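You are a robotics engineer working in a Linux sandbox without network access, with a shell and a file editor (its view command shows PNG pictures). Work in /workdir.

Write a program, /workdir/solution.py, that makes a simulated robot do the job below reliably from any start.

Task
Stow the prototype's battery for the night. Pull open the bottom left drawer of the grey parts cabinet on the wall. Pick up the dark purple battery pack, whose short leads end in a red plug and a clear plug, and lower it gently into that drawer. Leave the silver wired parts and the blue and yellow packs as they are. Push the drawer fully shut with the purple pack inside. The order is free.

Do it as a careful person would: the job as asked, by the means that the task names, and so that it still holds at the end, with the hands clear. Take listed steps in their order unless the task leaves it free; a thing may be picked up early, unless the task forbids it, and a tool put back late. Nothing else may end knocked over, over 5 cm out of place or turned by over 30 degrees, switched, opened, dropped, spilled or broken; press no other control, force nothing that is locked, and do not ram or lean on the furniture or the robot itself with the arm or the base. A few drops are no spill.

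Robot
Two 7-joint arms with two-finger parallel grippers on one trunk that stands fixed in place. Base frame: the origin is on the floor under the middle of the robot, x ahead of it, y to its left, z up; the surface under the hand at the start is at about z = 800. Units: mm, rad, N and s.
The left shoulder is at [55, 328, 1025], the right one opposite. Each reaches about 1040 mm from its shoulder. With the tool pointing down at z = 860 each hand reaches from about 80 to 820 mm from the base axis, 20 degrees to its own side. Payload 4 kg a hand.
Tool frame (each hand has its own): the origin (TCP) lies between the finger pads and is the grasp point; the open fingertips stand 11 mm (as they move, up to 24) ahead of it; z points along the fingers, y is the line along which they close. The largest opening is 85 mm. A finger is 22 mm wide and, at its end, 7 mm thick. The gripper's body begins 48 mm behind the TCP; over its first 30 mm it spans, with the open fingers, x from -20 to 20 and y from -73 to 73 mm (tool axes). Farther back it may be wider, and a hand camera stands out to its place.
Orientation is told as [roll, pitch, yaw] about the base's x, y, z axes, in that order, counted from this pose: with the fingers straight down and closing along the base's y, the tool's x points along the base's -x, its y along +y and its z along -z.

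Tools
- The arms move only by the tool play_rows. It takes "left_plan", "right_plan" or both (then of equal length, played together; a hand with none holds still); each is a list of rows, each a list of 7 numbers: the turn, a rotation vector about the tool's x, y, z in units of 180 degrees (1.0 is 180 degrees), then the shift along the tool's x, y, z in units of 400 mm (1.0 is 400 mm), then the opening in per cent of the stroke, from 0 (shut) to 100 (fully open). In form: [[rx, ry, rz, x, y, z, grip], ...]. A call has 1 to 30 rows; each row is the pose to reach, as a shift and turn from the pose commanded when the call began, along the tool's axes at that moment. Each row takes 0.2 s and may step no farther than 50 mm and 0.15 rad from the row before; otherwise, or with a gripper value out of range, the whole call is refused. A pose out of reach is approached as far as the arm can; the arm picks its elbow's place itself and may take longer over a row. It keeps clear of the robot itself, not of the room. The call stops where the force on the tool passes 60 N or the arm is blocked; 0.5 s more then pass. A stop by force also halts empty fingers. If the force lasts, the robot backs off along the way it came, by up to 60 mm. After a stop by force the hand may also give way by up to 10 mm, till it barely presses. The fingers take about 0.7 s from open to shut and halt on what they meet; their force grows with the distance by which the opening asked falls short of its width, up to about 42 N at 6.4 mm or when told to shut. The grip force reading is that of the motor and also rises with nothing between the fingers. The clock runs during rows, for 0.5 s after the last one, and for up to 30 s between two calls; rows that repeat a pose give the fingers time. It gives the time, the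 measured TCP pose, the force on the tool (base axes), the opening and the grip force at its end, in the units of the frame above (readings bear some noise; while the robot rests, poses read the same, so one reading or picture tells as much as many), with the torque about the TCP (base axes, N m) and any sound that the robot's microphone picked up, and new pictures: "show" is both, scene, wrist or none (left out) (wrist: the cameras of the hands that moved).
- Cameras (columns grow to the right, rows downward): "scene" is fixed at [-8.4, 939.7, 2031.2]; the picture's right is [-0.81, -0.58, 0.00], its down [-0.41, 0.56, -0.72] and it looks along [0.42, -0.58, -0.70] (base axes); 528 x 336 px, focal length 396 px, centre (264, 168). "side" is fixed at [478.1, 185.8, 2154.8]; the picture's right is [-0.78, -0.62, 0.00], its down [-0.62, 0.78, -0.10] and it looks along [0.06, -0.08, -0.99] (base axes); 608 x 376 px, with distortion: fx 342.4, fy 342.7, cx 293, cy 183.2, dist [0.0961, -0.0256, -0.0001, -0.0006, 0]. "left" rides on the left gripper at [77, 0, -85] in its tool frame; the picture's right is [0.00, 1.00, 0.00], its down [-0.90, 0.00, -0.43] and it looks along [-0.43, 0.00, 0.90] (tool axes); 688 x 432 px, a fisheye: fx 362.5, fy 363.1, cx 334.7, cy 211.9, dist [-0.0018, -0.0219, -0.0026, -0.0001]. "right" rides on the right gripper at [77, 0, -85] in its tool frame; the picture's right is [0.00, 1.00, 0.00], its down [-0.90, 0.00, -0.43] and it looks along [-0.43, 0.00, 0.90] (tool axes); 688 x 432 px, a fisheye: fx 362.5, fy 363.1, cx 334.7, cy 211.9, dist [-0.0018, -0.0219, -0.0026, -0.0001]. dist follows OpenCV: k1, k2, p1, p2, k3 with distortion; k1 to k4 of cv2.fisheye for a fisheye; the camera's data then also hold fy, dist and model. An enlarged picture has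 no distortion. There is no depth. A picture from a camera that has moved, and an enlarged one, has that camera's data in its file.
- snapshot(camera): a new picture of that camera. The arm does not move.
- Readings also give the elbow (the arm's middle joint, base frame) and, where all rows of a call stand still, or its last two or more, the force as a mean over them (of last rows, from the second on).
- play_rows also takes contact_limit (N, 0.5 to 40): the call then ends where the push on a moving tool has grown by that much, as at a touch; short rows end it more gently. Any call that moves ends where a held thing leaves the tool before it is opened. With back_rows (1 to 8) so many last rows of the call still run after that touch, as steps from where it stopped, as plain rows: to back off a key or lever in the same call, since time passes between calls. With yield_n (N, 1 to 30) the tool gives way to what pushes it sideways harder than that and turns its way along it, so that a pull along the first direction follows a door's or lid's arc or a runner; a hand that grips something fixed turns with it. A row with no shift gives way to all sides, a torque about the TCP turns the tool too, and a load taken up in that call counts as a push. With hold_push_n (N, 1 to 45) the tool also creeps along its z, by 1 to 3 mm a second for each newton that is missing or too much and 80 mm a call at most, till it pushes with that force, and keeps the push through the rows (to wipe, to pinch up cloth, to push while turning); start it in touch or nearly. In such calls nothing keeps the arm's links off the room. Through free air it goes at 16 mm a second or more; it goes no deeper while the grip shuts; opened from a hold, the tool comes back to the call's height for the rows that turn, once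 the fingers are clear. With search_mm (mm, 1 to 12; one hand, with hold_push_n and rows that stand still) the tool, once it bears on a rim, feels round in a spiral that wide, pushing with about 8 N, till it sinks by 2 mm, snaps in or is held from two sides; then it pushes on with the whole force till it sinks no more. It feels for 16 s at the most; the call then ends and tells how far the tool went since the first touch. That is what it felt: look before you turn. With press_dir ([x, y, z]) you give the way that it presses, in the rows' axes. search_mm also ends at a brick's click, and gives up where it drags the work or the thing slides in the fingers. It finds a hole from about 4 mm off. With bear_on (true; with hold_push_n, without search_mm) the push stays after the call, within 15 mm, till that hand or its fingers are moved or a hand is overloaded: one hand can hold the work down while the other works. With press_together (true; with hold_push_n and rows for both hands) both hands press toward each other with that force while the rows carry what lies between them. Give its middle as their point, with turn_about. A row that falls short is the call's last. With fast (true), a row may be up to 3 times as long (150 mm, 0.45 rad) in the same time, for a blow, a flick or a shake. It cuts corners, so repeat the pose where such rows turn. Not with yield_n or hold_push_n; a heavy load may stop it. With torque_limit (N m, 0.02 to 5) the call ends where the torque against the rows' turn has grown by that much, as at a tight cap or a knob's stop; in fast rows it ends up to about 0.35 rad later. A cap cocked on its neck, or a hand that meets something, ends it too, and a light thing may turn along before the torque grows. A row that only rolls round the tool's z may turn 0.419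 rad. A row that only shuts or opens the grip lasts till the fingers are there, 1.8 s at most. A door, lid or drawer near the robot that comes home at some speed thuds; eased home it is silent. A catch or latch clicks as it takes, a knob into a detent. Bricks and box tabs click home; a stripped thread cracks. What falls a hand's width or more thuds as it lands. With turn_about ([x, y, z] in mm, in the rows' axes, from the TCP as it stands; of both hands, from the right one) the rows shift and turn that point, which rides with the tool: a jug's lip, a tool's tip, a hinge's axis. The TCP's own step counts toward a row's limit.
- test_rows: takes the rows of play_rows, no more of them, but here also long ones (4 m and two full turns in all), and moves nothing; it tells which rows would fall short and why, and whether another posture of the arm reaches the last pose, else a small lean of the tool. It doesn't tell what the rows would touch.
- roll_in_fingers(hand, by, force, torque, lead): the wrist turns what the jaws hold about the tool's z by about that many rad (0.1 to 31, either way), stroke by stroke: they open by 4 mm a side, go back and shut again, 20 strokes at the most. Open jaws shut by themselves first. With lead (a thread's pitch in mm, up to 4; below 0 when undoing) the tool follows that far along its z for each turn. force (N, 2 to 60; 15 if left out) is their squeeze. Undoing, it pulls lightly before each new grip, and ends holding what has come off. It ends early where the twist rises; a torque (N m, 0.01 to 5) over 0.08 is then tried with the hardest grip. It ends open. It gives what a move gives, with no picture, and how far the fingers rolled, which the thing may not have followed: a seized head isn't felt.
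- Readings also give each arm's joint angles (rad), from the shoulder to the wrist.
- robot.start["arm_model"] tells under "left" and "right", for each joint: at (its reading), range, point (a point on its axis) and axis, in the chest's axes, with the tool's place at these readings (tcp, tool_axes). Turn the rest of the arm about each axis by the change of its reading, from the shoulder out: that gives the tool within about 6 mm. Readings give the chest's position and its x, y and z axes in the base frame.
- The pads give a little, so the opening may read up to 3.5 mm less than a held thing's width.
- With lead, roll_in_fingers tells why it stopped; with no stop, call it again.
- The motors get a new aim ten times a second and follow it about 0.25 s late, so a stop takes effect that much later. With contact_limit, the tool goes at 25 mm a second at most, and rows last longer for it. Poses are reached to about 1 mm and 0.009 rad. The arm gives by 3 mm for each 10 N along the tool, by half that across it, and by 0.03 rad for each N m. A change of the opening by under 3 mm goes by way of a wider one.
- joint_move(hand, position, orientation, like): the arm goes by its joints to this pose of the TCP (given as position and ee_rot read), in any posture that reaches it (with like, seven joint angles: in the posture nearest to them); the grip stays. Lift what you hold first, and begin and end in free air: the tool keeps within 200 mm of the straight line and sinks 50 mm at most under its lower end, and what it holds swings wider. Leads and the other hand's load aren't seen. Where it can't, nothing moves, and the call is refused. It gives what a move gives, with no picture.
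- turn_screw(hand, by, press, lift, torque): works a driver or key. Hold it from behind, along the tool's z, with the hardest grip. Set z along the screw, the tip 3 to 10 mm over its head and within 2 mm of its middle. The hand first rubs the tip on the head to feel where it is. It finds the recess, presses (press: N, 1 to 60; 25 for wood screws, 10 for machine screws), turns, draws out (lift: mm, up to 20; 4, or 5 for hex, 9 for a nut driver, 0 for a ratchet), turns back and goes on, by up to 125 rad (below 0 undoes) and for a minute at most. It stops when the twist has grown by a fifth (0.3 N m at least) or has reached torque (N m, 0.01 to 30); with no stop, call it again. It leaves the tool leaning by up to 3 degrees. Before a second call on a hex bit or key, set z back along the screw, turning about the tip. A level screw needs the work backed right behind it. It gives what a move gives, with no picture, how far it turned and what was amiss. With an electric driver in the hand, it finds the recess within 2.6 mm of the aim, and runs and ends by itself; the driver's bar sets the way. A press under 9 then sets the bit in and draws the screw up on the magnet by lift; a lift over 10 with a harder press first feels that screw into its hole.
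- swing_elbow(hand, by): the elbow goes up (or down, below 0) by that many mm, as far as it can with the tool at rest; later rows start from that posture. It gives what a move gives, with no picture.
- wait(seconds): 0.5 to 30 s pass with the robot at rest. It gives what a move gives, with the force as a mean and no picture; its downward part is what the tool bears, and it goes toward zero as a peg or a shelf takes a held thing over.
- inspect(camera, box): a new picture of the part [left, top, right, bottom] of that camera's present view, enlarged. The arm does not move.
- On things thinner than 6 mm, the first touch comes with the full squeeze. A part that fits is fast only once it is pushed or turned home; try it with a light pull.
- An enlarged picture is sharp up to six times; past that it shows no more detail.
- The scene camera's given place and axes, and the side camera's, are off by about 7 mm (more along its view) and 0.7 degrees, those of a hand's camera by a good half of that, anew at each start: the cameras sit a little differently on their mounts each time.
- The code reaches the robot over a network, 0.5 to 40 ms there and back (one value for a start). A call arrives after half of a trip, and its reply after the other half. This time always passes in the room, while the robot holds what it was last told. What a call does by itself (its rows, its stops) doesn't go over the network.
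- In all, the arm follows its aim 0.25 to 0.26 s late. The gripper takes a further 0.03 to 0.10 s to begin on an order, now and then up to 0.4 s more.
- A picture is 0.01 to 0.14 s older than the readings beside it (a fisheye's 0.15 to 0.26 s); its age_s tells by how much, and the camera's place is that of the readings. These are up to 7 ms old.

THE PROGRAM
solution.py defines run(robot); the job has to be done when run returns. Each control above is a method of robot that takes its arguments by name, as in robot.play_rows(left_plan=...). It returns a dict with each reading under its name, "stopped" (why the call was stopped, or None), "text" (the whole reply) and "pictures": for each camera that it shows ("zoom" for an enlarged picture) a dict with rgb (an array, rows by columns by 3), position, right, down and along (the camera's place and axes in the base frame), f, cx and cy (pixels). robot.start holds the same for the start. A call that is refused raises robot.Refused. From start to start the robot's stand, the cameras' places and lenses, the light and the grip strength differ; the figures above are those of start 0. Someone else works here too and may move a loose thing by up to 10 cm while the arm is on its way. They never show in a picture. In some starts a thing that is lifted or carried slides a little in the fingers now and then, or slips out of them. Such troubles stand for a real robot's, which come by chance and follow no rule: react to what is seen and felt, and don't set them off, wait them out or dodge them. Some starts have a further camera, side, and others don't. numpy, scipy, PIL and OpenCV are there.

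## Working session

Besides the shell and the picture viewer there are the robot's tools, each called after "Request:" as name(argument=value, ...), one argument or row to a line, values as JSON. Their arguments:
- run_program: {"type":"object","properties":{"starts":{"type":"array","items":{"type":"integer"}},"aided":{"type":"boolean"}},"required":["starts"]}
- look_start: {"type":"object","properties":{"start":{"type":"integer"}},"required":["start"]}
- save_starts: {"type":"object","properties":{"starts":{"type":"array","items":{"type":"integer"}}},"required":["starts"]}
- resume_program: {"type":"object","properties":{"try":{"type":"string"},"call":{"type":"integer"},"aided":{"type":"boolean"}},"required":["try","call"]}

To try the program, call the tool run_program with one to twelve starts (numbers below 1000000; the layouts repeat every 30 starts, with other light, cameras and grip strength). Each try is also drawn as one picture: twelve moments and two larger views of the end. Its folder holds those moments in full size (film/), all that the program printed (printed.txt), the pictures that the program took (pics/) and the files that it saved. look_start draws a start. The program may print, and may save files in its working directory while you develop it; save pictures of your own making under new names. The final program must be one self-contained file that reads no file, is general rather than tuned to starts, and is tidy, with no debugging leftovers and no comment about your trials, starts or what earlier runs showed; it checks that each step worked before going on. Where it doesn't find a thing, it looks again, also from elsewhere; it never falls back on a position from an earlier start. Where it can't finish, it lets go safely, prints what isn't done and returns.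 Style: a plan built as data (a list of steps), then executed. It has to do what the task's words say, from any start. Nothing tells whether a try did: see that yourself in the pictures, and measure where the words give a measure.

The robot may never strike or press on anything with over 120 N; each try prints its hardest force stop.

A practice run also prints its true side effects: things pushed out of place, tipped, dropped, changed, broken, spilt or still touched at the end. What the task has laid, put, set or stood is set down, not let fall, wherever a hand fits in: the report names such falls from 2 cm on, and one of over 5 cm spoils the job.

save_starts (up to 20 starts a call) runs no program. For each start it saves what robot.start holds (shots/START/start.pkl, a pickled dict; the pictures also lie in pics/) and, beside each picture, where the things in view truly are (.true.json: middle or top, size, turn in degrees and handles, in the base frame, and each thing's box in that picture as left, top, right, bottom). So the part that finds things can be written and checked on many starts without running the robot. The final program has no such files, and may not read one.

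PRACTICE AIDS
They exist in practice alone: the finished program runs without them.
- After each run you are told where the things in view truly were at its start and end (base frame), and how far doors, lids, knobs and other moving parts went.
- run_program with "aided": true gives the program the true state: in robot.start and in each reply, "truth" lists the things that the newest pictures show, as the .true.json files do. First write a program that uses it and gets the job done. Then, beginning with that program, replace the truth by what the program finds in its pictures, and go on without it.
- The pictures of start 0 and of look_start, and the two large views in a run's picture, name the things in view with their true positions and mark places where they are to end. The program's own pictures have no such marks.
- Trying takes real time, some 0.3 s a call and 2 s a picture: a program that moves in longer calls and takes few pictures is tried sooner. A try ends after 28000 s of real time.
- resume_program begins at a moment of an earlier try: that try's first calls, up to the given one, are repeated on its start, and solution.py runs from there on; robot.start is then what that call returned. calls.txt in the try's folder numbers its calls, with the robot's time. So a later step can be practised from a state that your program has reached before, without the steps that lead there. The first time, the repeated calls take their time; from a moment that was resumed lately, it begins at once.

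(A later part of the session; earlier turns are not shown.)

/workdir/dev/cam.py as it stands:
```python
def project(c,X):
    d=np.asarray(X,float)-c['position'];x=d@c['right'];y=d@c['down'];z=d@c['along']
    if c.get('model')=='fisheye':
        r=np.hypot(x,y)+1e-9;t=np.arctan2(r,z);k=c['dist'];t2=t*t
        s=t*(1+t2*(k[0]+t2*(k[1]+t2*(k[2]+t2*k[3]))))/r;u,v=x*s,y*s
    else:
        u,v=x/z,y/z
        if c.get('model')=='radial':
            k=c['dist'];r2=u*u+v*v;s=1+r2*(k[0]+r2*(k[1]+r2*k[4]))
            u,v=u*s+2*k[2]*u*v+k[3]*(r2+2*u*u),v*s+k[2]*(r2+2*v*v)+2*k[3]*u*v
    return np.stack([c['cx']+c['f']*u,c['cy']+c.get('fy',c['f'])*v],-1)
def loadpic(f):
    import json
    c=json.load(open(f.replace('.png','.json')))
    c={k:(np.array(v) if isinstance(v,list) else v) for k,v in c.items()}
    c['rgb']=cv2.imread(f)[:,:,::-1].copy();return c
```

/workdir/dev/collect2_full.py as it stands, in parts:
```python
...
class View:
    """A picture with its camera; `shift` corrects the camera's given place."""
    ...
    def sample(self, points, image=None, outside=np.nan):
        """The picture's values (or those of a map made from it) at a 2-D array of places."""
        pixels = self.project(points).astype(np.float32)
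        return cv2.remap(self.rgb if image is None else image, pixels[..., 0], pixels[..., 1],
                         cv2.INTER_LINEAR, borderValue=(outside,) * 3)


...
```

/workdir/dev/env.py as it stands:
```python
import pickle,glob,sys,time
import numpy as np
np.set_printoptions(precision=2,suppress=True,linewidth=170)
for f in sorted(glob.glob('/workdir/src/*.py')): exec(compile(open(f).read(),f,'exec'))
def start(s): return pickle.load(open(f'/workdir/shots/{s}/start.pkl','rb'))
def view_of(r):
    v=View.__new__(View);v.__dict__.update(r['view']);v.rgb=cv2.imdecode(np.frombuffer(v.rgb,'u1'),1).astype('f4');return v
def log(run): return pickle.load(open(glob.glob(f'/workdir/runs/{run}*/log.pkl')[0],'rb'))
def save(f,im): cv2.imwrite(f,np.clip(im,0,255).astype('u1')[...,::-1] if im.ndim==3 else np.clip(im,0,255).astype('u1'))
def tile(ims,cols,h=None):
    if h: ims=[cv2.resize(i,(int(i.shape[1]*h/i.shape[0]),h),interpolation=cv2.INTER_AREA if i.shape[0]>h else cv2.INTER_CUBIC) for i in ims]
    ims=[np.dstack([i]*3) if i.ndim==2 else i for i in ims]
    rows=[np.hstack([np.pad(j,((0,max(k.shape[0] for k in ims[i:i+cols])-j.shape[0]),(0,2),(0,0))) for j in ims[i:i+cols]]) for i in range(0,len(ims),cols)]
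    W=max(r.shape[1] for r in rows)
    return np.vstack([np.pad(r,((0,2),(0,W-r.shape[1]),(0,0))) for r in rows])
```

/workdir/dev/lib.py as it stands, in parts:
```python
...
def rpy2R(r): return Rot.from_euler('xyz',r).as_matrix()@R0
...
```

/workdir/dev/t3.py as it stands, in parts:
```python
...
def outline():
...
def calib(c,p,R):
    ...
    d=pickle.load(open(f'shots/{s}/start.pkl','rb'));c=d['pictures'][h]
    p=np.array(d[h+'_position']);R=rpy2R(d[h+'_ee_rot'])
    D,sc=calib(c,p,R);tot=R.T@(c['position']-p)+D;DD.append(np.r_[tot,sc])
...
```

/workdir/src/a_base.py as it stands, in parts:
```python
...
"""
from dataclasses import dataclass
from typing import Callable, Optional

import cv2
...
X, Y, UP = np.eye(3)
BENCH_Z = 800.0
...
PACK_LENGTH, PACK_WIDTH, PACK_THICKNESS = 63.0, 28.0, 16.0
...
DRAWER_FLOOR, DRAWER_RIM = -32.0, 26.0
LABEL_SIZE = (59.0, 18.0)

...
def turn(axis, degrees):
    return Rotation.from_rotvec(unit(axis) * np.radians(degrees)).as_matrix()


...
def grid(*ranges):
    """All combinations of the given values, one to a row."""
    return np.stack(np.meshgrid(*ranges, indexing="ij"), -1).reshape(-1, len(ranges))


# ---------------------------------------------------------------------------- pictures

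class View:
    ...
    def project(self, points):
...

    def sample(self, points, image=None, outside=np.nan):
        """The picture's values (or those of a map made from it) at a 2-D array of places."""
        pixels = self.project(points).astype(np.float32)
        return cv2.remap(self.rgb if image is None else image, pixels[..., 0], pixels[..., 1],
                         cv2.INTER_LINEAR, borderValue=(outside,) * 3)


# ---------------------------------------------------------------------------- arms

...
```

Request:
run_program(
  starts=[6,7,8,9,10,11],
  aided=true,
)

```text
start 6: the program ran to its end; ended at 162 s after 88 calls; force stops 0; side effects: none; picture: runs/016_start6/film.png
truly, at the start (base frame, mm): bottom left parts cabinet drawer middle [955.0, 76.0, 1089.0], slid to 0.0 (shut 0.0, open 125.0); purple battery pack middle [619.0, 605.0, 843.0], turned -88.0 degrees; bottom left parts cabinet drawer inside top [956.0, 76.0, 1072.0], turned -90.0 degrees; parts dish middle [600.0, -295.0, 821.0], turned -90.0 degrees; bare spare frame middle [534.0, -130.0, 801.0], turned -20.0 degrees; red battery plug middle [608.0, 541.0, 846.0], turned 162.0 degrees; blue spare pack middle [620.0, 205.0, 808.0], turned 0.0 degrees
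truly, at the end (base frame, mm): bottom left parts cabinet drawer middle [955.0, 76.0, 1089.0], slid to 0.2 (shut 0.0, open 125.0); purple battery pack middle [959.0, 81.0, 1082.0], turned 26.0 degrees; clear balance plug middle [895.0, 50.0, 1077.0], turned 88.0 degrees; black sleeved pack cable middle [923.0, 80.0, 1089.0]; red balance lead middle [921.0, 58.0, 1081.0]; black balance lead middle [921.0, 56.0, 1081.0]; black balance lead middle [921.0, 54.0, 1082.0]; black balance lead middle [921.0, 53.0, 1083.0]; spare bus hub board middle [956.0, 75.0, 1147.0], turned 0.0 degrees; third left parts cabinet drawer middle [955.0, 76.0, 1162.0], slid to 0.0 (shut 0.0, open 125.0); spare distance sensor middle [904.0, -21.0, 1074.0], turned -90.0 degrees; black pack lead middle [972.0, 75.0, 1075.0]; red pack lead middle [972.0, 74.0, 1074.0]; second left parts cabinet drawer middle [955.0, 76.0, 1235.0], slid to 0.0 (shut 0.0, open 125.0); block battery middle [956.0, 75.0, 1242.0], turned -90.0 degrees; bottom second parts cabinet drawer middle [955.0, -21.0, 1089.0], slid to 0.0 (shut 0.0, open 125.0)
truly, parts that move: bottom left parts cabinet drawer slides from 0 (shut) to 125 (open) mm: 0 at the start, 0 to 124.8 on the way, 0.2 at the end; programmer start key slides from 0 (shut) to 2 (open) mm: -0 at the start, -0 to -0 on the way, -0 at the end; programmer press arm turns from 0 (shut) to 100 (open) degrees: 100 at the start, 100 to 100 on the way, 100 at the end; third third parts cabinet drawer slides from 0 (shut) to 125 (open) mm: 0 at the start, 0 to 0 on the way, 0 at the end; bottom third parts cabinet drawer slides from 0 (shut) to 125 (open) mm: 0 at the start, 0 to 0 on the way, 0 at the end; sensor tester start key slides from 0 (shut) to 2 (open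) mm: -0 at the start, -0 to -0 on the way, -0 at the end; sensor tester press arm turns from 0 (shut) to 100 (open) degrees: 100 at the start, 100 to 100 on the way, 100 at the end; third second parts cabinet drawer slides from 0 (shut) to 125 (open) mm: 0 at the start, 0 to 0 on the way, 0 at the end
D124.8 pur[619 605 843] -88.0 0 red[608 541 846] 162.0 82
up w 63.0 slid [-0.9 -0.1  1. ] -88.0 0 16.0
down w 62.7 slid [0.3 0.3 3.1] -125.0 98 30.0
D124.8 pur[333 391 810] -142.0 171 cle[389 435 805] -79.0 97 red[291 342 804] -32.0 92
up2 w 28.8 slid [ 0.   1.1 -0.1] -142.0 171 20.0
drawer w 28.1 slid [-1.2  0.3  1.3] 0.0 161 37.0
[0.  0.3 2.8] D124.7 pur[ 845   76 1091] 0.0 161 cle[ 775   76 1108] 66.0 81 red[ 896  104 1074] 137.0 91
D124.8 pur[ 835   82 1082] 26.0 172 cle[ 770   51 1077] 87.0 96 red[ 895  110 1076] 125.0 92
   [84] heard: click
[-0.2  0.  -0.2] [ 0.1 -1.1 -0.2]

start 7: the program ran to its end; ended at 179 s after 101 calls; force stops 0; side effects: none; picture: runs/016_start7/film.png
truly, at the start (base frame, mm): bottom left parts cabinet drawer middle [955.0, 76.0, 1089.0], slid to 0.0 (shut 0.0, open 125.0); purple battery pack middle [619.0, 605.0, 843.0], turned -88.0 degrees; bottom left parts cabinet drawer inside top [956.0, 76.0, 1072.0], turned -90.0 degrees; parts dish middle [600.0, -295.0, 821.0], turned -90.0 degrees; bare spare frame middle [534.0, -130.0, 801.0], turned -20.0 degrees; red battery plug middle [608.0, 541.0, 846.0], turned 162.0 degrees; blue spare pack middle [620.0, 205.0, 808.0], turned 0.0 degrees
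truly, at the end (base frame, mm): bottom left parts cabinet drawer middle [955.0, 76.0, 1089.0], slid to 0.1 (shut 0.0, open 125.0); purple battery pack middle [964.0, 77.0, 1086.0], turned -13.0 degrees; clear balance plug middle [896.0, 99.0, 1086.0], turned -14.0 degrees; black balance lead middle [918.0, 88.0, 1077.0]; black balance lead middle [919.0, 88.0, 1078.0]; black balance lead middle [920.0, 89.0, 1080.0]; red balance lead middle [920.0, 89.0, 1082.0]; black sleeved pack cable middle [929.0, 76.0, 1099.0]; third left parts cabinet drawer middle [955.0, 76.0, 1162.0], slid to 0.0 (shut 0.0, open 125.0); spare distance sensor middle [904.0, -21.0, 1074.0], turned -90.0 degrees; black pack lead middle [972.0, 84.0, 1085.0]; red pack lead middle [972.0, 85.0, 1084.0]; second left parts cabinet drawer middle [955.0, 76.0, 1235.0], slid to 0.0 (shut 0.0, open 125.0); block battery middle [956.0, 75.0, 1242.0], turned -90.0 degrees; sensor tester press arm middle [896.0, 15.0, 936.0], turned to 100.0 degrees (shut 0.0, open 100.0); bottom second parts cabinet drawer middle [955.0, -21.0, 1089.0], slid to 0.0 (shut 0.0, open 125.0)
truly, parts that move: bottom left parts cabinet drawer slides from 0 (shut) to 125 (open) mm: 0 at the start, 0 to 124.8 on the way, 0.1 at the end; programmer start key slides from 0 (shut) to 2 (open) mm: -0 at the start, -0 to -0 on the way, -0 at the end; programmer press arm turns from 0 (shut) to 100 (open) degrees: 100 at the start, 100 to 100 on the way, 100 at the end; third third parts cabinet drawer slides from 0 (shut) to 125 (open) mm: 0 at the start, 0 to 0 on the way, 0 at the end; bottom third parts cabinet drawer slides from 0 (shut) to 125 (open) mm: 0 at the start, 0 to 0 on the way, 0 at the end; sensor tester start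 key slides from 0 (shut) to 2 (open) mm: -0 at the start, -0 to -0 on the way, -0 at the end; sensor tester press arm turns from 0 (shut) to 100 (open) degrees: 100 at the start, 100 to 100 on the way, 100 at the end; bottom second parts cabinet drawer slides from 0 (shut) to 125 (open) mm: 0 at the start, 0 to 0 on the way, 0 at the end
D124.8 pur[619 605 843] -88.0 0 red[608 541 846] 162.0 82
up w 62.8 slid [-1.  -0.6  0.4] -88.0 0 16.0
down w 63.0 slid [-1.1 -0.4  0.3] -125.0 89 28.0
D124.8 pur[340 379 814] -125.0 90 cle[386 434 814] -126.0 64 red[306 324 822] 65.0 105
MOVED D124.8 pur[350 374 814] -146.0 90 cle[413 409 814] -147.0 64 red[298 335 822] 45.0 104
D124.8 pur[350 374 814] -146.0 90 red[298 335 822] 45.0 104 cle[413 409 814] -147.0 64
up2 w 16.1 slid [0.9 0.4 1.1] -147.0 90 28.0
drawer w 16.1 slid [0.2 1.  1.5] -1.0 90 47.0
[ 0.9 -0.4  5. ] D124.7 pur[ 847   75 1095] -1.0 91 cle[ 780   81 1116] 0.0 47 red[ 898   83 1097] 156.0 131
D124.8 pur[ 840   77 1086] -13.0 90 cle[ 772   99 1086] -14.0 64 red[ 896   67 1113] 166.0 126
   [97] heard: click
[-0.2  0.   0. ] [-0.6 -1.2  0.5]

start 8: the program crashed; ended at 122 s after 68 calls; force stops 0; side effects: cabinet drawer1 is still touched; battery was dropped, not set down; picture: runs/016_start8/film.png
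truly, at the start (base frame, mm): bottom left parts cabinet drawer middle [955.0, 76.0, 1089.0], slid to 0.0 (shut 0.0, open 125.0); purple battery pack middle [619.0, 605.0, 843.0], turned -88.0 degrees; parts dish middle [600.0, -295.0, 821.0], turned -90.0 degrees; bare spare frame middle [534.0, -130.0, 801.0], turned -20.0 degrees; red battery plug middle [608.0, 541.0, 846.0], turned 162.0 degrees; blue spare pack middle [620.0, 205.0, 808.0], turned 0.0 degrees
truly, at the end (base frame, mm): bottom left parts cabinet drawer middle [830.0, 76.0, 1089.0], slid to 124.8 (shut 0.0, open 125.0); purple battery pack middle [280.0, 430.0, 810.0], turned -23.0 degrees; bottom left parts cabinet drawer inside top [832.0, 76.0, 1072.0], turned -90.0 degrees; red battery plug middle [343.0, 416.0, 804.0], turned 87.0 degrees; black pack lead middle [284.0, 421.0, 803.0]; red pack lead middle [284.0, 421.0, 803.0]; black sleeved pack cable middle [255.0, 457.0, 817.0]; black balance lead middle [233.0, 441.0, 812.0]; black balance lead middle [234.0, 442.0, 811.0]; black balance lead middle [236.0, 444.0, 810.0]; red balance lead middle [237.0, 445.0, 809.0]; spare distance sensor middle [904.0, -21.0, 1074.0], turned -90.0 degrees; clear balance plug middle [214.0, 459.0, 805.0], turned 40.0 degrees; third left parts cabinet drawer middle [955.0, 76.0, 1162.0], slid to 0.0 (shut 0.0, open 125.0); bottom second parts cabinet drawer middle [955.0, -21.0, 1089.0], slid to 0.0 (shut 0.0, open 125.0); sensor tester press arm middle [896.0, 15.0, 936.0], turned to 100.0 degrees (shut 0.0, open 100.0)
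truly, parts that move: bottom left parts cabinet drawer slides from 0 (shut) to 125 (open) mm: 0 at the start, 0 to 124.8 on the way, 124.8 at the end; programmer start key slides from 0 (shut) to 2 (open) mm: -0 at the start, -0 to -0 on the way, -0 at the end; programmer press arm turns from 0 (shut) to 100 (open) degrees: 100 at the start, 100 to 100 on the way, 100 at the end; third third parts cabinet drawer slides from 0 (shut) to 125 (open) mm: 0 at the start, 0 to 0 on the way, 0 at the end; bottom third parts cabinet drawer slides from 0 (shut) to 125 (open) mm: 0 at the start, 0 to 0 on the way, 0 at the end; third right parts cabinet drawer slides from 0 (shut) to 125 (open) mm: 0 at the start, 0 to 0 on the way, 0 at the end; sensor tester start key slides from 0 (shut) to 2 (open) mm: -0 at the start, -0 to -0 on the way, -0 at the end; sensor tester press arm turns from 0 (shut) to 100 (open) degrees: 100 at the start, 100 to 100 on the way, 100 at the end
D124.8 pur[619 605 843] -88.0 0 red[608 541 846] 162.0 82
up w 63.4 slid [-1.1  1.7  0.5] -87.0 0 16.0
down w 63.4 slid [-2.1  1.3  2.5] -125.0 90 29.0
D124.8 pur[340 382 814] -126.0 90 cle[387 436 814] -127.0 64 red[304 328 822] 64.0 105
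up2 w 0.2 slid [-88.1  74.8  49. ] -31.0 171 21.0
   [68] stopped: stopped (left hand): the held thing left the tool; the commanded pose 
Traceback (most recent call last):
  File "solution.py", line 363, in run
    close_views(spy,L,np.array(spy.truth['purple battery pack']['centre']),'edge',[(0,0),(0,70),(0,-70)],a2);print(tp(spy))
    ~~~~~~~~~~~^^^^^^^^^^^^^^^^^^^^^^^^^^^^^^^^^^^^^^^^^^^^^^^^^^^^^^^^^^^^^^^^^^^^^^^^^^^^^^^^^^^^^^^^^^^^^
  File "solution.py", line 313, in close_views
    L.travel(*poses)
    ~~~~~~~~^^^^^^^^
  File "solution.py", line 259, in travel
    raise StepFailed(f"the {self.name} hand was {reply['stopped']}")
<run_path>.StepFailed: the left hand was stopped (left hand): the held thing left the tool; the commanded pose is now the measured one

start 9: the program ran to its end; ended at 166 s after 87 calls; force stops 0; side effects: none; picture: runs/016_start9/film.png
truly, at the start (base frame, mm): bottom left parts cabinet drawer middle [955.0, 76.0, 1089.0], slid to 0.0 (shut 0.0, open 125.0); purple battery pack middle [619.0, 605.0, 843.0], turned -88.0 degrees; bottom left parts cabinet drawer inside top [956.0, 76.0, 1072.0], turned -90.0 degrees; parts dish middle [600.0, -295.0, 821.0], turned -90.0 degrees; bare spare frame middle [534.0, -130.0, 801.0], turned -20.0 degrees; red battery plug middle [608.0, 541.0, 846.0], turned 162.0 degrees; blue spare pack middle [620.0, 205.0, 808.0], turned 0.0 degrees
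truly, at the end (base frame, mm): bottom left parts cabinet drawer middle [955.0, 76.0, 1089.0], slid to 0.0 (shut 0.0, open 125.0); purple battery pack middle [967.0, 76.0, 1086.0], turned -3.0 degrees; clear balance plug middle [896.0, 86.0, 1086.0], turned -4.0 degrees; black balance lead middle [920.0, 78.0, 1077.0]; black balance lead middle [921.0, 79.0, 1078.0]; black balance lead middle [921.0, 80.0, 1080.0]; red balance lead middle [922.0, 80.0, 1082.0]; black sleeved pack cable middle [933.0, 69.0, 1099.0]; third left parts cabinet drawer middle [955.0, 76.0, 1162.0], slid to 0.0 (shut 0.0, open 125.0); spare distance sensor middle [904.0, -21.0, 1074.0], turned -90.0 degrees; black pack lead middle [974.0, 84.0, 1083.0]; red pack lead middle [974.0, 84.0, 1082.0]; second left parts cabinet drawer middle [955.0, 76.0, 1235.0], slid to 0.0 (shut 0.0, open 125.0); block battery middle [956.0, 75.0, 1242.0], turned -90.0 degrees; hex nut middle [913.0, 99.0, 1293.0], turned -103.0 degrees; sensor tester press arm middle [896.0, 15.0, 936.0], turned to 100.0 degrees (shut 0.0, open 100.0)
truly, parts that move: bottom left parts cabinet drawer slides from 0 (shut) to 125 (open) mm: 0 at the start, 0 to 124.8 on the way, 0 at the end; programmer start key slides from 0 (shut) to 2 (open) mm: -0 at the start, -0 to -0 on the way, -0 at the end; programmer press arm turns from 0 (shut) to 100 (open) degrees: 100 at the start, 100 to 100 on the way, 100 at the end; third third parts cabinet drawer slides from 0 (shut) to 125 (open) mm: 0 at the start, 0 to 0 on the way, 0 at the end; bottom third parts cabinet drawer slides from 0 (shut) to 125 (open) mm: 0 at the start, 0 to 0 on the way, 0 at the end; third right parts cabinet drawer slides from 0 (shut) to 125 (open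) mm: 0 at the start, 0 to 0 on the way, 0 at the end; sensor tester start key slides from 0 (shut) to 2 (open) mm: -0 at the start, -0 to -0 on the way, -0 at the end; sensor tester press arm turns from 0 (shut) to 100 (open) degrees: 100 at the start, 100 to 100 on the way, 100 at the end
D124.8 pur[619 605 843] -88.0 0 red[608 541 846] 162.0 82
up w 63.1 slid [-1.6  0.2  1.8] -88.0 0 16.0
down w 63.1 slid [-1.6  0.3  1.3] -125.0 90 29.0
D124.8 pur[340 379 814] -125.0 90 cle[386 434 814] -125.0 64 red[305 324 822] 65.0 105
up2 w 16.2 slid [0.5 1.  0.6] -126.0 90 28.0
drawer w 16.2 slid [0.6 0.7 0.7] -1.0 90 46.0
[-0.2 -0.6  4.7] D124.8 pur[ 845   75 1094] -1.0 90 cle[ 777   82 1116] -1.0 47 red[ 901   81 1101] 90.0 129
D124.8 pur[ 842   76 1086] -3.0 90 cle[ 771   86 1086] -3.0 64 red[ 898   70 1106] 129.0 119
   [83] heard: click
[0.2 0.1 0.1] [ 0.2 -0.3  2.8]

start 10: the program ran to its end; ended at 166 s after 90 calls; force stops 0; side effects: none; picture: runs/016_start10/film.png
truly, at the start (base frame, mm): bottom left parts cabinet drawer middle [955.0, 76.0, 1089.0], slid to 0.0 (shut 0.0, open 125.0); purple battery pack middle [619.0, 605.0, 843.0], turned -88.0 degrees; bottom left parts cabinet drawer inside top [956.0, 76.0, 1072.0], turned -90.0 degrees; parts dish middle [600.0, -295.0, 821.0], turned -90.0 degrees; bare spare frame middle [534.0, -130.0, 801.0], turned -20.0 degrees; red battery plug middle [608.0, 541.0, 846.0], turned 162.0 degrees; blue spare pack middle [620.0, 205.0, 808.0], turned 0.0 degrees
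truly, at the end (base frame, mm): bottom left parts cabinet drawer middle [955.0, 76.0, 1089.0], slid to -0.0 (shut 0.0, open 125.0); purple battery pack middle [966.0, 75.0, 1086.0], turned -8.0 degrees; clear balance plug middle [896.0, 91.0, 1086.0], turned -9.0 degrees; black balance lead middle [919.0, 81.0, 1077.0]; black balance lead middle [920.0, 82.0, 1078.0]; black balance lead middle [921.0, 82.0, 1080.0]; red balance lead middle [921.0, 83.0, 1082.0]; black sleeved pack cable middle [932.0, 70.0, 1099.0]; spare bus hub board middle [956.0, 75.0, 1147.0], turned 0.0 degrees; third left parts cabinet drawer middle [955.0, 76.0, 1162.0], slid to 0.0 (shut 0.0, open 125.0); spare distance sensor middle [904.0, -21.0, 1074.0], turned -90.0 degrees; black pack lead middle [973.0, 82.0, 1084.0]; red pack lead middle [974.0, 82.0, 1083.0]; spare distance sensor middle [936.0, -21.0, 1074.0], turned -94.0 degrees; second left parts cabinet drawer middle [955.0, 76.0, 1235.0], slid to 0.0 (shut 0.0, open 125.0); block battery middle [956.0, 75.0, 1242.0], turned -90.0 degrees
truly, parts that move: bottom left parts cabinet drawer slides from 0 (shut) to 125 (open) mm: 0 at the start, 0 to 124.8 on the way, -0 at the end; programmer start key slides from 0 (shut) to 2 (open) mm: -0 at the start, -0 to -0 on the way, -0 at the end; programmer press arm turns from 0 (shut) to 100 (open) degrees: 100 at the start, 100 to 100 on the way, 100 at the end; third third parts cabinet drawer slides from 0 (shut) to 125 (open) mm: 0 at the start, 0 to 0 on the way, 0 at the end; bottom third parts cabinet drawer slides from 0 (shut) to 125 (open) mm: 0 at the start, 0 to 0 on the way, 0 at the end; third right parts cabinet drawer slides from 0 (shut) to 125 (open) mm: 0 at the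 start, 0 to 0 on the way, 0 at the end; sensor tester start key slides from 0 (shut) to 2 (open) mm: -0 at the start, -0 to -0 on the way, -0 at the end; sensor tester press arm turns from 0 (shut) to 100 (open) degrees: 100 at the start, 100 to 100 on the way, 100 at the end
D124.8 pur[619 605 843] -88.0 0 red[608 541 846] 162.0 82
up w 63.2 slid [-1.6 -1.2  1.1] -88.0 0 16.0
down w 63.2 slid [-1.1 -0.6  0.8] -125.0 90 29.0
D124.8 pur[347 378 814] -127.0 90 cle[395 431 814] -128.0 64 red[310 325 822] 64.0 105
up2 w 16.0 slid [0.5 0.2 0.9] -128.0 90 28.0
drawer w 16.0 slid [0.2 0.2 1.5] -1.0 90 47.0
[ 1.4 -0.7  5.2] D124.8 pur[ 848   75 1095] -1.0 91 cle[ 780   82 1117] 0.0 46 red[ 902   76 1103] 90.0 125
D124.8 pur[ 841   75 1086] -7.0 90 cle[ 771   91 1086] -8.0 65 red[ 897   66 1109] 145.0 124
   [86] heard: click
[-0.1  0.  -0.1] [-1.7 -0.1  0. ]

start 11: the program ran to its end; ended at 178 s after 97 calls; force stops 0; side effects: none; picture: runs/016_start11/film.png
truly, at the start (base frame, mm): bottom left parts cabinet drawer middle [955.0, 76.0, 1089.0], slid to 0.0 (shut 0.0, open 125.0); purple battery pack middle [619.0, 605.0, 843.0], turned -88.0 degrees; bottom left parts cabinet drawer inside top [956.0, 76.0, 1072.0], turned -90.0 degrees; parts dish middle [600.0, -295.0, 821.0], turned -90.0 degrees; bare spare frame middle [534.0, -130.0, 801.0], turned -20.0 degrees; red battery plug middle [608.0, 541.0, 846.0], turned 162.0 degrees; blue spare pack middle [620.0, 205.0, 808.0], turned 0.0 degrees
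truly, at the end (base frame, mm): bottom left parts cabinet drawer middle [955.0, 76.0, 1089.0], slid to 0.0 (shut 0.0, open 125.0); purple battery pack middle [967.0, 69.0, 1086.0], turned 12.0 degrees; clear balance plug middle [896.0, 60.0, 1086.0], turned 11.0 degrees; red balance lead middle [923.0, 61.0, 1082.0]; black balance lead middle [922.0, 60.0, 1080.0]; black balance lead middle [922.0, 60.0, 1078.0]; black balance lead middle [921.0, 59.0, 1077.0]; black sleeved pack cable middle [936.0, 53.0, 1099.0]; third left parts cabinet drawer middle [955.0, 76.0, 1162.0], slid to 0.0 (shut 0.0, open 125.0); spare distance sensor middle [904.0, -21.0, 1074.0], turned -90.0 degrees; black pack lead middle [971.0, 79.0, 1083.0]; red pack lead middle [971.0, 80.0, 1082.0]; spare distance sensor middle [936.0, -21.0, 1074.0], turned -94.0 degrees; second left parts cabinet drawer middle [955.0, 76.0, 1235.0], slid to 0.0 (shut 0.0, open 125.0); block battery middle [956.0, 75.0, 1242.0], turned -90.0 degrees; sensor tester press arm middle [896.0, 15.0, 936.0], turned to 100.0 degrees (shut 0.0, open 100.0)
truly, parts that move: bottom left parts cabinet drawer slides from 0 (shut) to 125 (open) mm: 0 at the start, 0 to 124.8 on the way, 0 at the end; programmer start key slides from 0 (shut) to 2 (open) mm: -0 at the start, -0 to -0 on the way, -0 at the end; programmer press arm turns from 0 (shut) to 100 (open) degrees: 100 at the start, 100 to 100 on the way, 100 at the end; third third parts cabinet drawer slides from 0 (shut) to 125 (open) mm: 0 at the start, 0 to 0 on the way, 0 at the end; bottom third parts cabinet drawer slides from 0 (shut) to 125 (open) mm: 0 at the start, 0 to 0 on the way, 0 at the end; sensor tester start key slides from 0 (shut) to 2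 (open) mm: -0 at the start, -0 to -0 on the way, -0 at the end; third right parts cabinet drawer slides from 0 (shut) to 125 (open) mm: 0 at the start, 0 to 0 on the way, 0 at the end; sensor tester press arm turns from 0 (shut) to 100 (open) degrees: 100 at the start, 100 to 100 on the way, 100 at the end
D124.8 pur[619 605 843] -88.0 0 red[608 541 846] 162.0 82
up w 63.2 slid [-0.5 -0.2  0.7] -88.0 0 16.0
down w 63.2 slid [-1.5 -0.2  0.6] -125.0 89 29.0
D124.8 pur[340 380 814] -125.0 89 cle[386 435 814] -126.0 64 red[306 325 822] 66.0 104
MOVED D124.7 pur[352 377 814] -147.0 90 cle[415 410 814] -148.0 64 red[299 339 822] 43.0 104
D124.8 pur[352 377 814] -147.0 90 red[299 339 822] 43.0 104 cle[415 410 814] -148.0 64
up2 w 15.8 slid [ 0.5 -0.6  0.7] -148.0 90 28.0
drawer w 15.8 slid [ 0.9 -0.   0.6] -1.0 90 46.0
[ 0.  -0.3  4.5] D124.7 pur[ 847   76 1094] -1.0 90 cle[ 779   83 1116] 0.0 47 red[ 902   79 1100] 90.0 127
D124.8 pur[ 842   68 1086] 11.0 90 cle[ 771   60 1087] 11.0 63 red[ 897   81 1107] 132.0 121
   [93] heard: click
[ 0.  -0.3  0. ] [-0.9 -0.7  0.1]
```

```bash
cd /workdir && cat > /tmp/b.py <<'E'
exec(open('/workdir/dev/env.py').read())
ims=[]
for run in ('016_start6','016_start9'):
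    L=log(run);print([r['tag'] for r in L][-12:])
    for i in (-9,-8,-4,-3,-2,-1):
        v=view_of(L[i]);im=v.rgb
        if L[i]['hand']=='right': im=np.rot90(im,-1)
        if im.shape[1]!=im.shape[0]: im=im[:,128:560]
        ims.append(255*(im/255)**0.7)
save('/workdir/view/a.png',tile(ims,6,340))
E
python /tmp/b.py
```

```text
['pregrip2', 'held2', 'held2up', 'held2drawer', 'side', 'insert', 'insert', 'insert', 'insert', 'released', 'stowed', 'shut']
['pregrip2', 'held2', 'held2up', 'held2drawer', 'side', 'insert', 'insert', 'insert', 'insert', 'released', 'stowed', 'shut']
```

View /workdir/view/a.png

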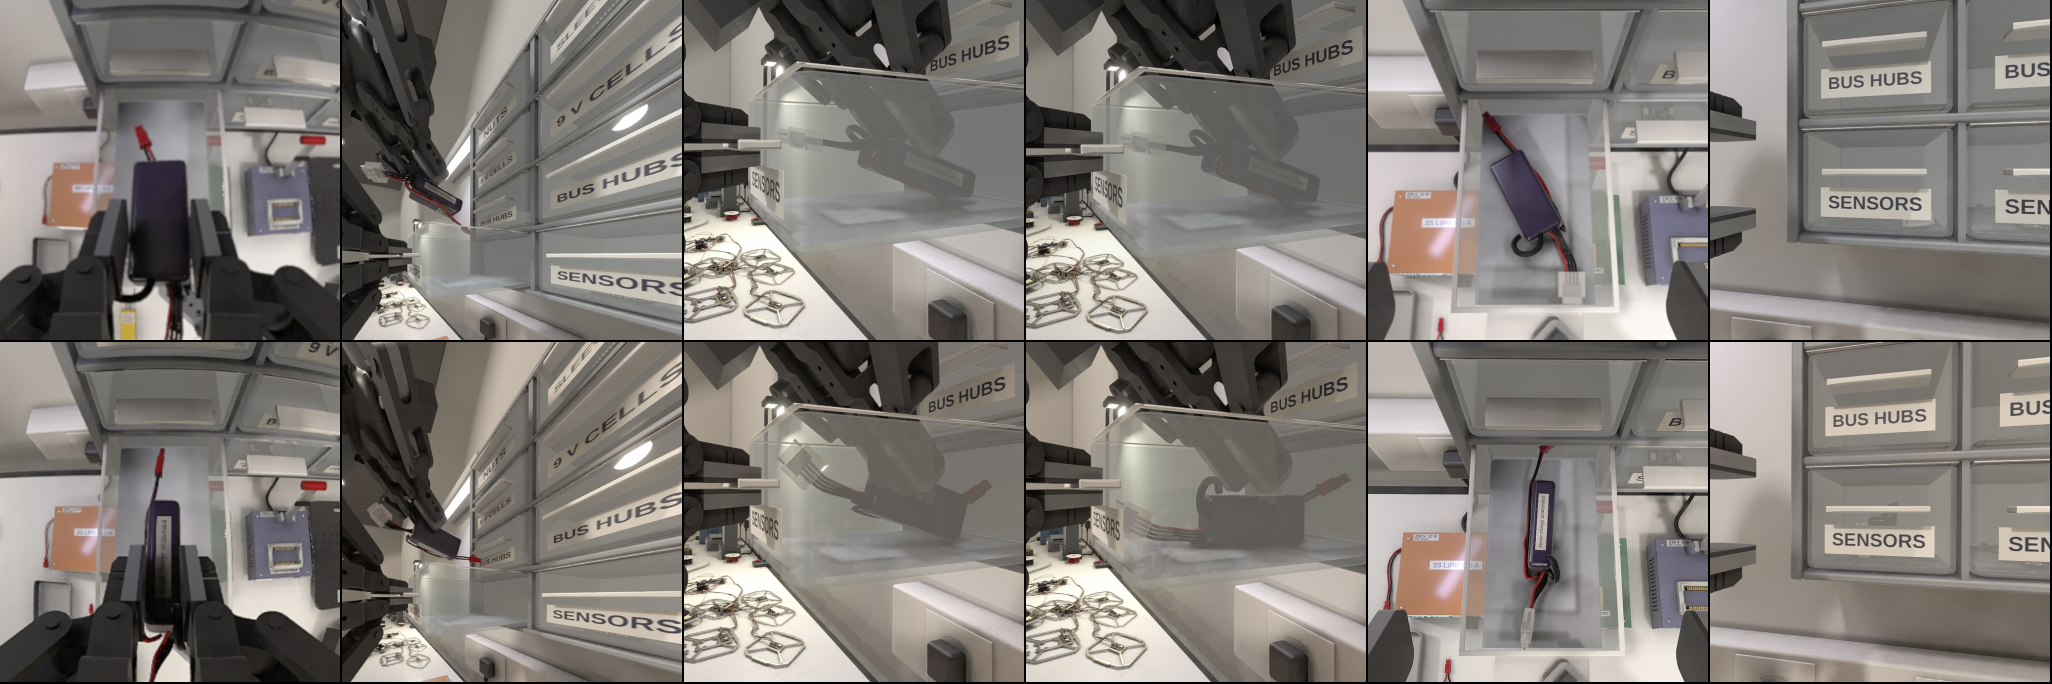

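```bash
cd /workdir && cat > /tmp/b.py <<'E'
exec(open('/workdir/dev/env.py').read())
# mean log picture of the finger around its pad, aligned by the present calibration, to refine the outline
src=open('/workdir/dev/t3.py').read();exec(src[:src.index('ims=[]')])
acc=[]
for s in range(0,30,2):
  for h in ('left','right'):
    d=start(s);c=d['pictures'][h]
    p=np.array(d[h+'_position']);R=rpy2R(d[h+'_ee_rot'])
    D,sc=calib(c,p,R);v=View(c,R@D)
    # nominal virtual camera
    cam=np.array([77,0,-85.]);ax=np.array([[0,1,0],[-.9,0,-.43],[-.43,0,.9]]).T;ax/=np.linalg.norm(ax,axis=0)
    U,V=np.meshgrid(np.arange(15,80,.08),np.arange(5,65,.08));P=cam+np.dstack([U,V,U*0+110])@ax.T
    for m in (1,-1): acc.append(np.nan_to_num(v.sample(p+(P*[1,m,1])@R.T)).mean(2))
im=np.mean(acc,0);im=np.dstack([255*(im/im.max())**.6]*3).astype('u1').copy()
def pj(Q): l=(np.array(Q,float)-cam)@ax;return ((l[...,:2]/l[...,2:]*110-[15,5])/.08).round().astype(int)
for u in pj(outline()[0][:27]): cv2.circle(im,tuple(u.tolist()),2,(255,0,0),-1)
for y in (42.5,50):
  for a,b in (([-11,y,11],[11,y,11]),([11,y,11],[11,y,-26]),([-11,y,11],[-11,y,-26])): cv2.line(im,tuple(pj(a).tolist()),tuple(pj(b).tolist()),(0,255,0),1)
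save('/workdir/view/a.png',im)
E
python /tmp/b.py
```

```text
(no output)
```

View /workdir/view/a.png

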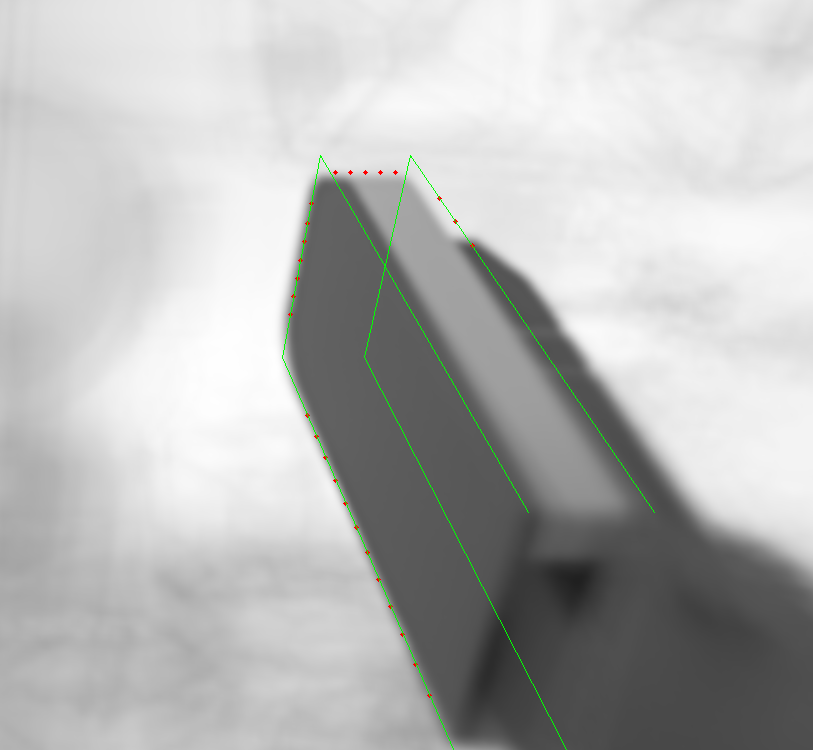

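```bash
cd /workdir && python - <<'E'
s=open('src/a_base.py').read()
s=s.replace("from dataclasses import dataclass\n","from dataclasses import dataclass\nfrom functools import cached_property\n")
old=s[s.index("    def sample(self, points, image=None"):s.index("# ---------------------------------------------------------------------------- arms")]
new='''    def sample(self, image, points, outside=0.0):
        """The values of a map made from this picture, at a 2-D array of places."""
        pixels = self.project(points).astype(np.float32)
        return cv2.remap(image, pixels[..., 0], pixels[..., 1], cv2.INTER_LINEAR,
                         borderValue=(outside,) * 4)

    @cached_property
    def shade(self):
        """Brightness on a log scale, on which contrasts do not depend on the light."""
        return np.log(cv2.GaussianBlur(self.rgb.mean(2), (0, 0), 0.7) + 15)

    @cached_property
    def balanced(self):
        """The picture with its colour cast taken out; white surfaces read about 1."""
        pixels = self.rgb[::4, ::4].reshape(-1, 3)
        pixels = pixels[pixels.max(1) < 250]
        white = np.median(pixels[pixels.sum(1) >= np.median(pixels.sum(1))], 0)
        return cv2.GaussianBlur(self.rgb, (0, 0), 1.0) / white

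    @cached_property
    def colours(self):
        """How dark purple, how pale and how red each pixel is, from 0 to 1."""
        red, green, blue = np.log(self.balanced + 0.03).transpose(2, 0, 1)
        light = self.balanced.mean(2)
        purple = ramp(np.minimum(2.2 * (red - green), 2 * (blue - red)), 0.1, 0.35)
        return np.dstack([purple * ramp(light, 0.55, 0.35), ramp(light, 0.2, 0.45),
                          ramp(red - np.maximum(green, blue), 0.5, 0.9)])


'''
s=s.replace(old,new)
s=s.replace('''# ---------------------------------------------------------------------------- pictures
''','''def ramp(values, zero, one):
    """Scales values to run from 0 to 1 between two limits."""
    return np.clip((values - zero) / (one - zero), 0, 1)


def climb(score, start, spans, points=7, rounds=4):
    """Maximises score(rows of parameters) on ever finer grids. Returns the row and its score."""
    best, offsets = np.array(start, float), grid(*[np.linspace(-s, s, points) for s in spans])
    for _ in range(rounds):
        scores = score(best + offsets)
        best, offsets = best + offsets[scores.argmax()], offsets * 2.4 / (points - 1)
    return best, scores.max()


# ---------------------------------------------------------------------------- pictures
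''')
open('src/a_base.py','w').write(s)
E
cat > src/b_sight.py <<'E'


# ---------------------------------------------------------------------------- finding things

def outline_contrast(views, points, bright_side, gap):
    """For each row of outline points, how clearly the pictures show that outline (up to 1)."""
    steps = [view.sample(view.shade, points + gap * bright_side, np.nan)
             - view.sample(view.shade, points - gap * bright_side, np.nan) for view in views]
    return np.nan_to_num(np.tanh(np.array(steps) / 0.8)).mean((0, 2))


def camera_offset(hand, view):
    """How far a hand camera sits from its given place, judged by the open finger pads."""
    edges = [(grid(np.linspace(-6, 6, 7), [42.5], [11]), [0, 0, 1]),
             (grid([-11], [42.5], np.linspace(-22, 4, 12)), [-1, 0, 0]),
             (grid([9.8], np.linspace(43.5, 48, 6), [9.6]), [0.6, 0, 0.8])]
    points = np.vstack([p * [1, side, 1] for p, _ in edges for side in (1, -1)])
    outward = np.vstack([np.tile(n, (2 * len(p), 1)) for p, n in edges]) @ hand.rot.T

    def score(gap):
        return lambda shifts: outline_contrast(
            [view], hand.pos + (points - shifts[:, None]) @ hand.rot.T, outward, gap)

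    rough, _ = climb(score(1.5), np.zeros(3), [11] * 3, points=23, rounds=1)
    return climb(score(0.7), rough, [2] * 3, points=9, rounds=3)


def rectangle(length, width):
    """Points round a rectangle in a plane, each with the direction into the rectangle."""
    along, across = np.linspace(-0.45, 0.45, 12), np.linspace(-0.35, 0.35, 6)
    sides = [(grid(along, [s / 2]), [0, -s]) for s in (1, -1)]
    sides += [(grid([s / 2], across), [-s, 0]) for s in (1, -1)]
    return (np.vstack([p for p, _ in sides]) * [length, width],
            np.vstack([np.tile(n, (len(p), 1)) for p, n in sides]))


def find_labels(views):
    """The places of the drawer labels on the wall ahead, from two or more pictures."""
    cell = 3.0
    wall = np.stack(np.meshgrid(0, np.arange(-600, 600, cell), np.arange(900, 1500, cell),
                                indexing="ij"), -1)[0]
    length, height = (int(size / cell) - 1 for size in LABEL_SIZE)

    def likeness(x):
        maps = []
        for view in views:
            shade = view.sample(view.shade, wall + x * X, np.nan)
            shade[np.isnan(shade)] = np.nanmax(shade)
            ends, band = cv2.blur(shade, (height, 3)), cv2.blur(shade, (2, length))
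            around = [np.roll(ends, s * (length // 2 + 3), 0) for s in (1, -1)]
            around += [np.roll(band, s * (height // 2 + 2), 1) for s in (1, -1)]
            maps.append(cv2.blur(shade, (height, length)) - np.max(around, 0))
        return np.maximum(np.min(maps, 0), 0)

    depths = views[0].position[0] + np.geomspace(250, 750, 90)
    volume = np.array([likeness(x) for x in depths])
    middle = depths[(volume ** 2).sum((1, 2)).argmax()]
    volume[np.abs(depths - middle) > 60] = 0
    peaks = np.argwhere((volume == ndimage.maximum_filter(volume, (41, 21, 17))) & (volume > 0.15))
    places = np.array([wall[j, k] + depths[i] * X for i, j, k in peaks]).reshape(-1, 3)
    apart = np.abs(places[:, None] - places)
    in_line = ((apart[..., 1:].min(2) < 10) & (np.linalg.norm(apart, axis=2) < 130)).sum(1) - 1
    return places[in_line >= 2]


def fit_label(views, guess, axes, reach):
    """The middle of the drawer label near a guess, and how clearly it shows.

    `axes` has the directions into the cabinet, to the left and up as its columns."""
    points, inward = (p @ axes[:, 1:].T for p in rectangle(*LABEL_SIZE))

    def score(gap):
        return lambda shifts: outline_contrast(
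            views, guess + (shifts @ axes.T)[:, None] + points, inward, gap)

    rough, _ = climb(score(1.8), np.zeros(3), reach, points=25, rounds=1)
    shift, contrast = climb(score(0.8), rough, [3, 2, 2])
    return guess + axes @ shift, contrast


def fit_tab_height(views, label, axes):
    """How far above its label a drawer's pale tab is."""
    heights = np.arange(10, 30, 0.2)
    edge = label + grid([-TAB_DEPTH], np.linspace(-20, 20, 9), [0]) @ axes.T
    edge = edge + heights[:, None, None] * UP
    return heights[np.argmax(sum(outline_contrast(views, edge + 1.5 * side, -side, 0.8)
                                 for side in (UP, -UP)))]


@dataclass(frozen=True)
class Face:
    """A side of the pack that can lie uppermost."""
    name: str
    width: float
    height: float                   # of the pack as it then lies
    label: tuple = (0.0, 0.0, 0.0)  # its middle towards the red plug, its length and its width

    def template(self, u, v):
        """Weights for purple and for pale at places along and across the face."""
        def within(middle, length, width):
            return ramp(np.maximum(abs(u - middle) - length / 2, abs(v) - width / 2), 0.5, -0.5)

        face = within(0, PACK_LENGTH, self.width)
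        label = within(*self.label) * (self.label[1] > 0)
        body, margin = face - label, within(0, PACK_LENGTH + 8, self.width + 8) - face
        return body - 0.5 * (label + margin), 0.4 * (label - body), -0.25 * body - 0.1 * label


FRONT = Face("front", PACK_WIDTH, PACK_THICKNESS, (18.0, 20.5, 23.0))
BACK = Face("back", PACK_WIDTH, PACK_THICKNESS)
SPINE = Face("spine", PACK_THICKNESS, PACK_WIDTH, (0.0, 43.0, 9.5))
BELLY = Face("belly", PACK_THICKNESS, PACK_WIDTH)


@dataclass
class Pack:
    """Where the pack is. Its axes run towards the red plug, to the left and out of `face`."""
    middle: np.ndarray
    axes: np.ndarray
    face: Face

    @property
    def nose(self):
        return self.axes[:, 0]

    @property
    def top(self):
        return self.middle + self.axes[:, 2] * self.face.height / 2

    @property
    def tilt(self):
        return np.degrees(np.arccos(min(self.axes[2, 2], 1)))


def plane(middle, half, cell):
    """A level square of places; the first index runs along x and the second along y."""
    steps = np.arange(-half, half + cell / 2, cell)
    return middle + grid(steps, steps, [0]).reshape(len(steps), len(steps), 3)


def seen_colours(views, points):
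    return np.mean([view.sample(view.colours, points) for view in views], 0)


def purple_spots(views, count=3):
    """Places where wide pictures of the bench show a purple patch of about the pack's size."""
    cell, heights = 4.0, BENCH_Z + np.arange(16, 120, 20)
    area = plane(np.array([550.0, 300.0, 0.0]), 700, cell)
    volume = []
    for z in heights:
        maps = [view.sample(view.colours, area + z * UP)[..., 0] for view in views]
        maps = np.sort([cv2.GaussianBlur(m, (0, 0), 10 / cell)
                        - 3 * cv2.GaussianBlur(m, (0, 0), 45 / cell) for m in maps], 0)
        volume.append(maps[-2:].mean(0))
    best, layer = np.max(volume, 0), np.argmax(volume, 0)
    peaks = np.argwhere((best == ndimage.maximum_filter(best, 35)) & (best > 0.02))
    peaks = sorted(map(tuple, peaks), key=lambda p: -best[p])[:count]
    return [area[p] + heights[layer[p]] * UP for p in peaks]


def face_match(views, face, top, axes):
    """How well the pictures show a face of the pack at that pose (up to about 0.7)."""
    u, v = np.meshgrid(np.arange(-36, 36.1), np.arange(-19, 19.1), indexing="ij")
    purple, pale, bias = face.template(u, v)
    colours = seen_colours(views, top + u[..., None] * axes[:, 0] + v[..., None] * axes[:, 1])
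    return (purple * colours[..., 0] + pale * colours[..., 1] + bias).sum() / 1000


def refine_face(views, face, top, axes, free):
    """Fits a face's pose; `free` picks among its three shifts and three turns."""
    def pose(values):
        change = np.zeros(6)
        change[free] = values
        spin = Rotation.from_rotvec(np.radians(change[3:])).as_matrix()
        return top + change[:3], axes @ spin, 0.0003 * (change[3:5] ** 2).sum() ** 0.9

    def cost(values):
        place, rot, tilt_penalty = pose(values)
        return tilt_penalty - face_match(views, face, place, rot)

    simplex = np.vstack([np.zeros(len(free)), 3 * np.eye(len(free))])
    fit = optimize.minimize(cost, simplex[0], method="Nelder-Mead",
                            options={"initial_simplex": simplex, "xatol": 0.1, "fatol": 1e-3})
    return (*pose(fit.x)[:2], -fit.fun)


def red_plug_area(views, pack):
    """How much solid red, in mm², lies ahead of the pack where its red plug belongs."""
    places = grid(np.arange(38, 85.0), np.arange(-35, 35.0), [0]).reshape(47, 70, 3)
    places = pack.middle + places @ pack.axes.T
    return np.median([cv2.morphologyEx(view.sample(view.colours, places)[..., 2], cv2.MORPH_OPEN,
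                                       np.ones((3, 3))).sum() for view in views])


def fit_pack(views, guess):
    """The pack near a guess, from close pictures taken at several places, or None."""
    cell = 1.5
    area = plane(guess, 90, cell)
    heights = np.arange(max(BENCH_Z + 10 - guess[2], -45), 46, 2.0)
    maps = [np.array([view.sample(view.colours, area[::2, ::2] + z * UP)[..., 0] for view in views])
            for z in heights]
    agreement = [(m.sum(0) ** 2).sum() / (1 + (m ** 2).sum()) for m in maps]
    area = area + heights[np.argmax(agreement)] * UP
    colours = seen_colours(views, area)

    fits, window = [], plane(np.zeros(3), 42, cell)
    for face in (FRONT, BACK, SPINE, BELLY):
        trials = []
        for yaw in range(0, 360 if face is FRONT else 180, 6):
            axes = turn(UP, yaw)
            purple, pale, bias = face.template(window @ axes[:, 0], window @ axes[:, 1])
            match = bias.sum() + sum(
                cv2.filter2D(colours[..., k], -1, weights, borderType=cv2.BORDER_CONSTANT)
                for k, weights in enumerate((purple, pale)))
            trials.append((match.max(), area.reshape(-1, 3)[match.argmax()], axes))
        _, top, axes = max(trials, key=lambda trial: trial[0])
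        fits.append((face, *refine_face(views, face, top, axes, list(range(6)))))
    face, top, axes, match = max(fits, key=lambda fit: fit[3])
    if match < GOOD_MATCH:
        return None
    ways = [axes] if face is FRONT else [axes, axes * [-1, -1, 1]]
    packs = [Pack(top - axes[:, 2] * face.height / 2, way, face) for way in ways]
    return max(packs, key=lambda pack: red_plug_area(views, pack))
E
sed -i 's/^LABEL_SIZE = (59.0, 18.0)/LABEL_SIZE = (59.0, 18.0)\nTAB_DEPTH = 16.0/; s/^CLEAR_PLUG_REACH.*/&\nGOOD_MATCH = 0.12               # the least face_match that counts as seeing the pack/' src/a_base.py
cat >> dev/env.py <<'E'
class H_: pass
def calibrated(L):
    """views of a log with the camera offsets applied"""
    off={}
    for r in L:
        if r['tag']=='start':
            h=H_();h.pos,h.rot=r['pos'],r['rot'];off[r['hand']]=camera_offset(h,view_of(r))[0]
    def vs(tag,sl=slice(None)):
        out=[]
        for r in [r for r in L if r['tag']==tag][sl]:
            v=view_of(r);v.position=v.position+r['rot']@off[r['hand']];v.r=r;out.append(v)
        return out
    return vs
RUNS=['011','012_start1','012_start3','012_start4','012_start5']+[f'016_start{i}' for i in range(6,12)]
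E
cat > /tmp/b.py <<'E'
exec(open('/workdir/dev/env.py').read())
for run in RUNS:
    vs=calibrated(log(run));t=time.time()
    P=find_labels(vs('wall'));t1=time.time()-t
    low=P[P[:,2]<P[:,2].min()+30];g=low[low[:,1].argmax()]
    sl=np.polyfit(P[:,1],P[:,0],1)[0]
    lab,c=fit_label(vs('tab'),g,np.eye(3),[24,12,12])
    print(run,len(P),g,'yaw',np.degrees(sl).round(2),'|',lab,round(c,2),fit_tab_height(vs('tab'),lab,np.eye(3)).round(1),round(t1,2),round(time.time()-t,2),purple_spots(vs('survey')))
E
python /tmp/b.py
```

```text
011 10 [ 861.98 -120.   1098.  ] yaw 0.55 | [ 833.11 -135.25 1082.75] 0.0 10.0 3.17 3.62 [array([618., 620., 836.])]
012_start1 10 [ 850.45   63.   1089.  ] yaw 1.01 | [ 874.87   74.53 1087.49] 0.31 18.0 3.52 3.98 [array([618., 612., 856.])]
012_start3 10 [ 857.14 -117.   1101.  ] yaw -1.68 | [ 828.27 -132.25 1085.75] 0.0 10.0 3.16 3.67 [array([618., 616., 856.])]
012_start4 7 [ 865.63   69.   1158.  ] yaw 6.58 | [ 888.87   77.49 1160.67] 0.39 20.4 3.4 3.91 [array([614., 616., 856.])]
012_start5 8 [ 879.09  -24.   1101.  ] yaw -0.67 | [ 860.47  -11.38 1099.49] 0.17 25.2 3.3 3.82 [array([618., 620., 836.])]
016_start6 8 [ 878.79  -21.   1104.  ] yaw 7.5 | [ 900.26  -13.4  1098.35] 0.22 29.8 3.25 3.76 [array([618., 612., 856.])]
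016_start7 6 [ 858.11  -27.   1155.  ] yaw 2.68 | [ 880.86  -20.59 1159.83] 0.19 18.6 3.29 3.78 [array([614., 612., 856.])]
016_start8 13 [ 851.53   60.   1089.  ] yaw -4.54 | [ 865.68   67.66 1089.23] 0.32 16.6 3.43 4.01 [array([618., 612., 856.])]
016_start9 8 [ 860.62   66.   1158.  ] yaw -3.21 | [ 864.98   67.56 1155.29] 0.35 16.2 3.63 4.24 [array([614., 616., 856.])]
016_start10 6 [ 869.78  -21.   1101.  ] yaw 10.66 | [ 859.55  -11.95 1097.17] 0.15 25.0 3.35 3.91 [array([618., 616., 856.])]
016_start11 9 [ 858.2  -27.  1101. ] yaw -8.62 | [ 882.2   -19.58 1099.22] 0.11 25.6 3.42 3.93 [array([618., 616., 836.])]
```

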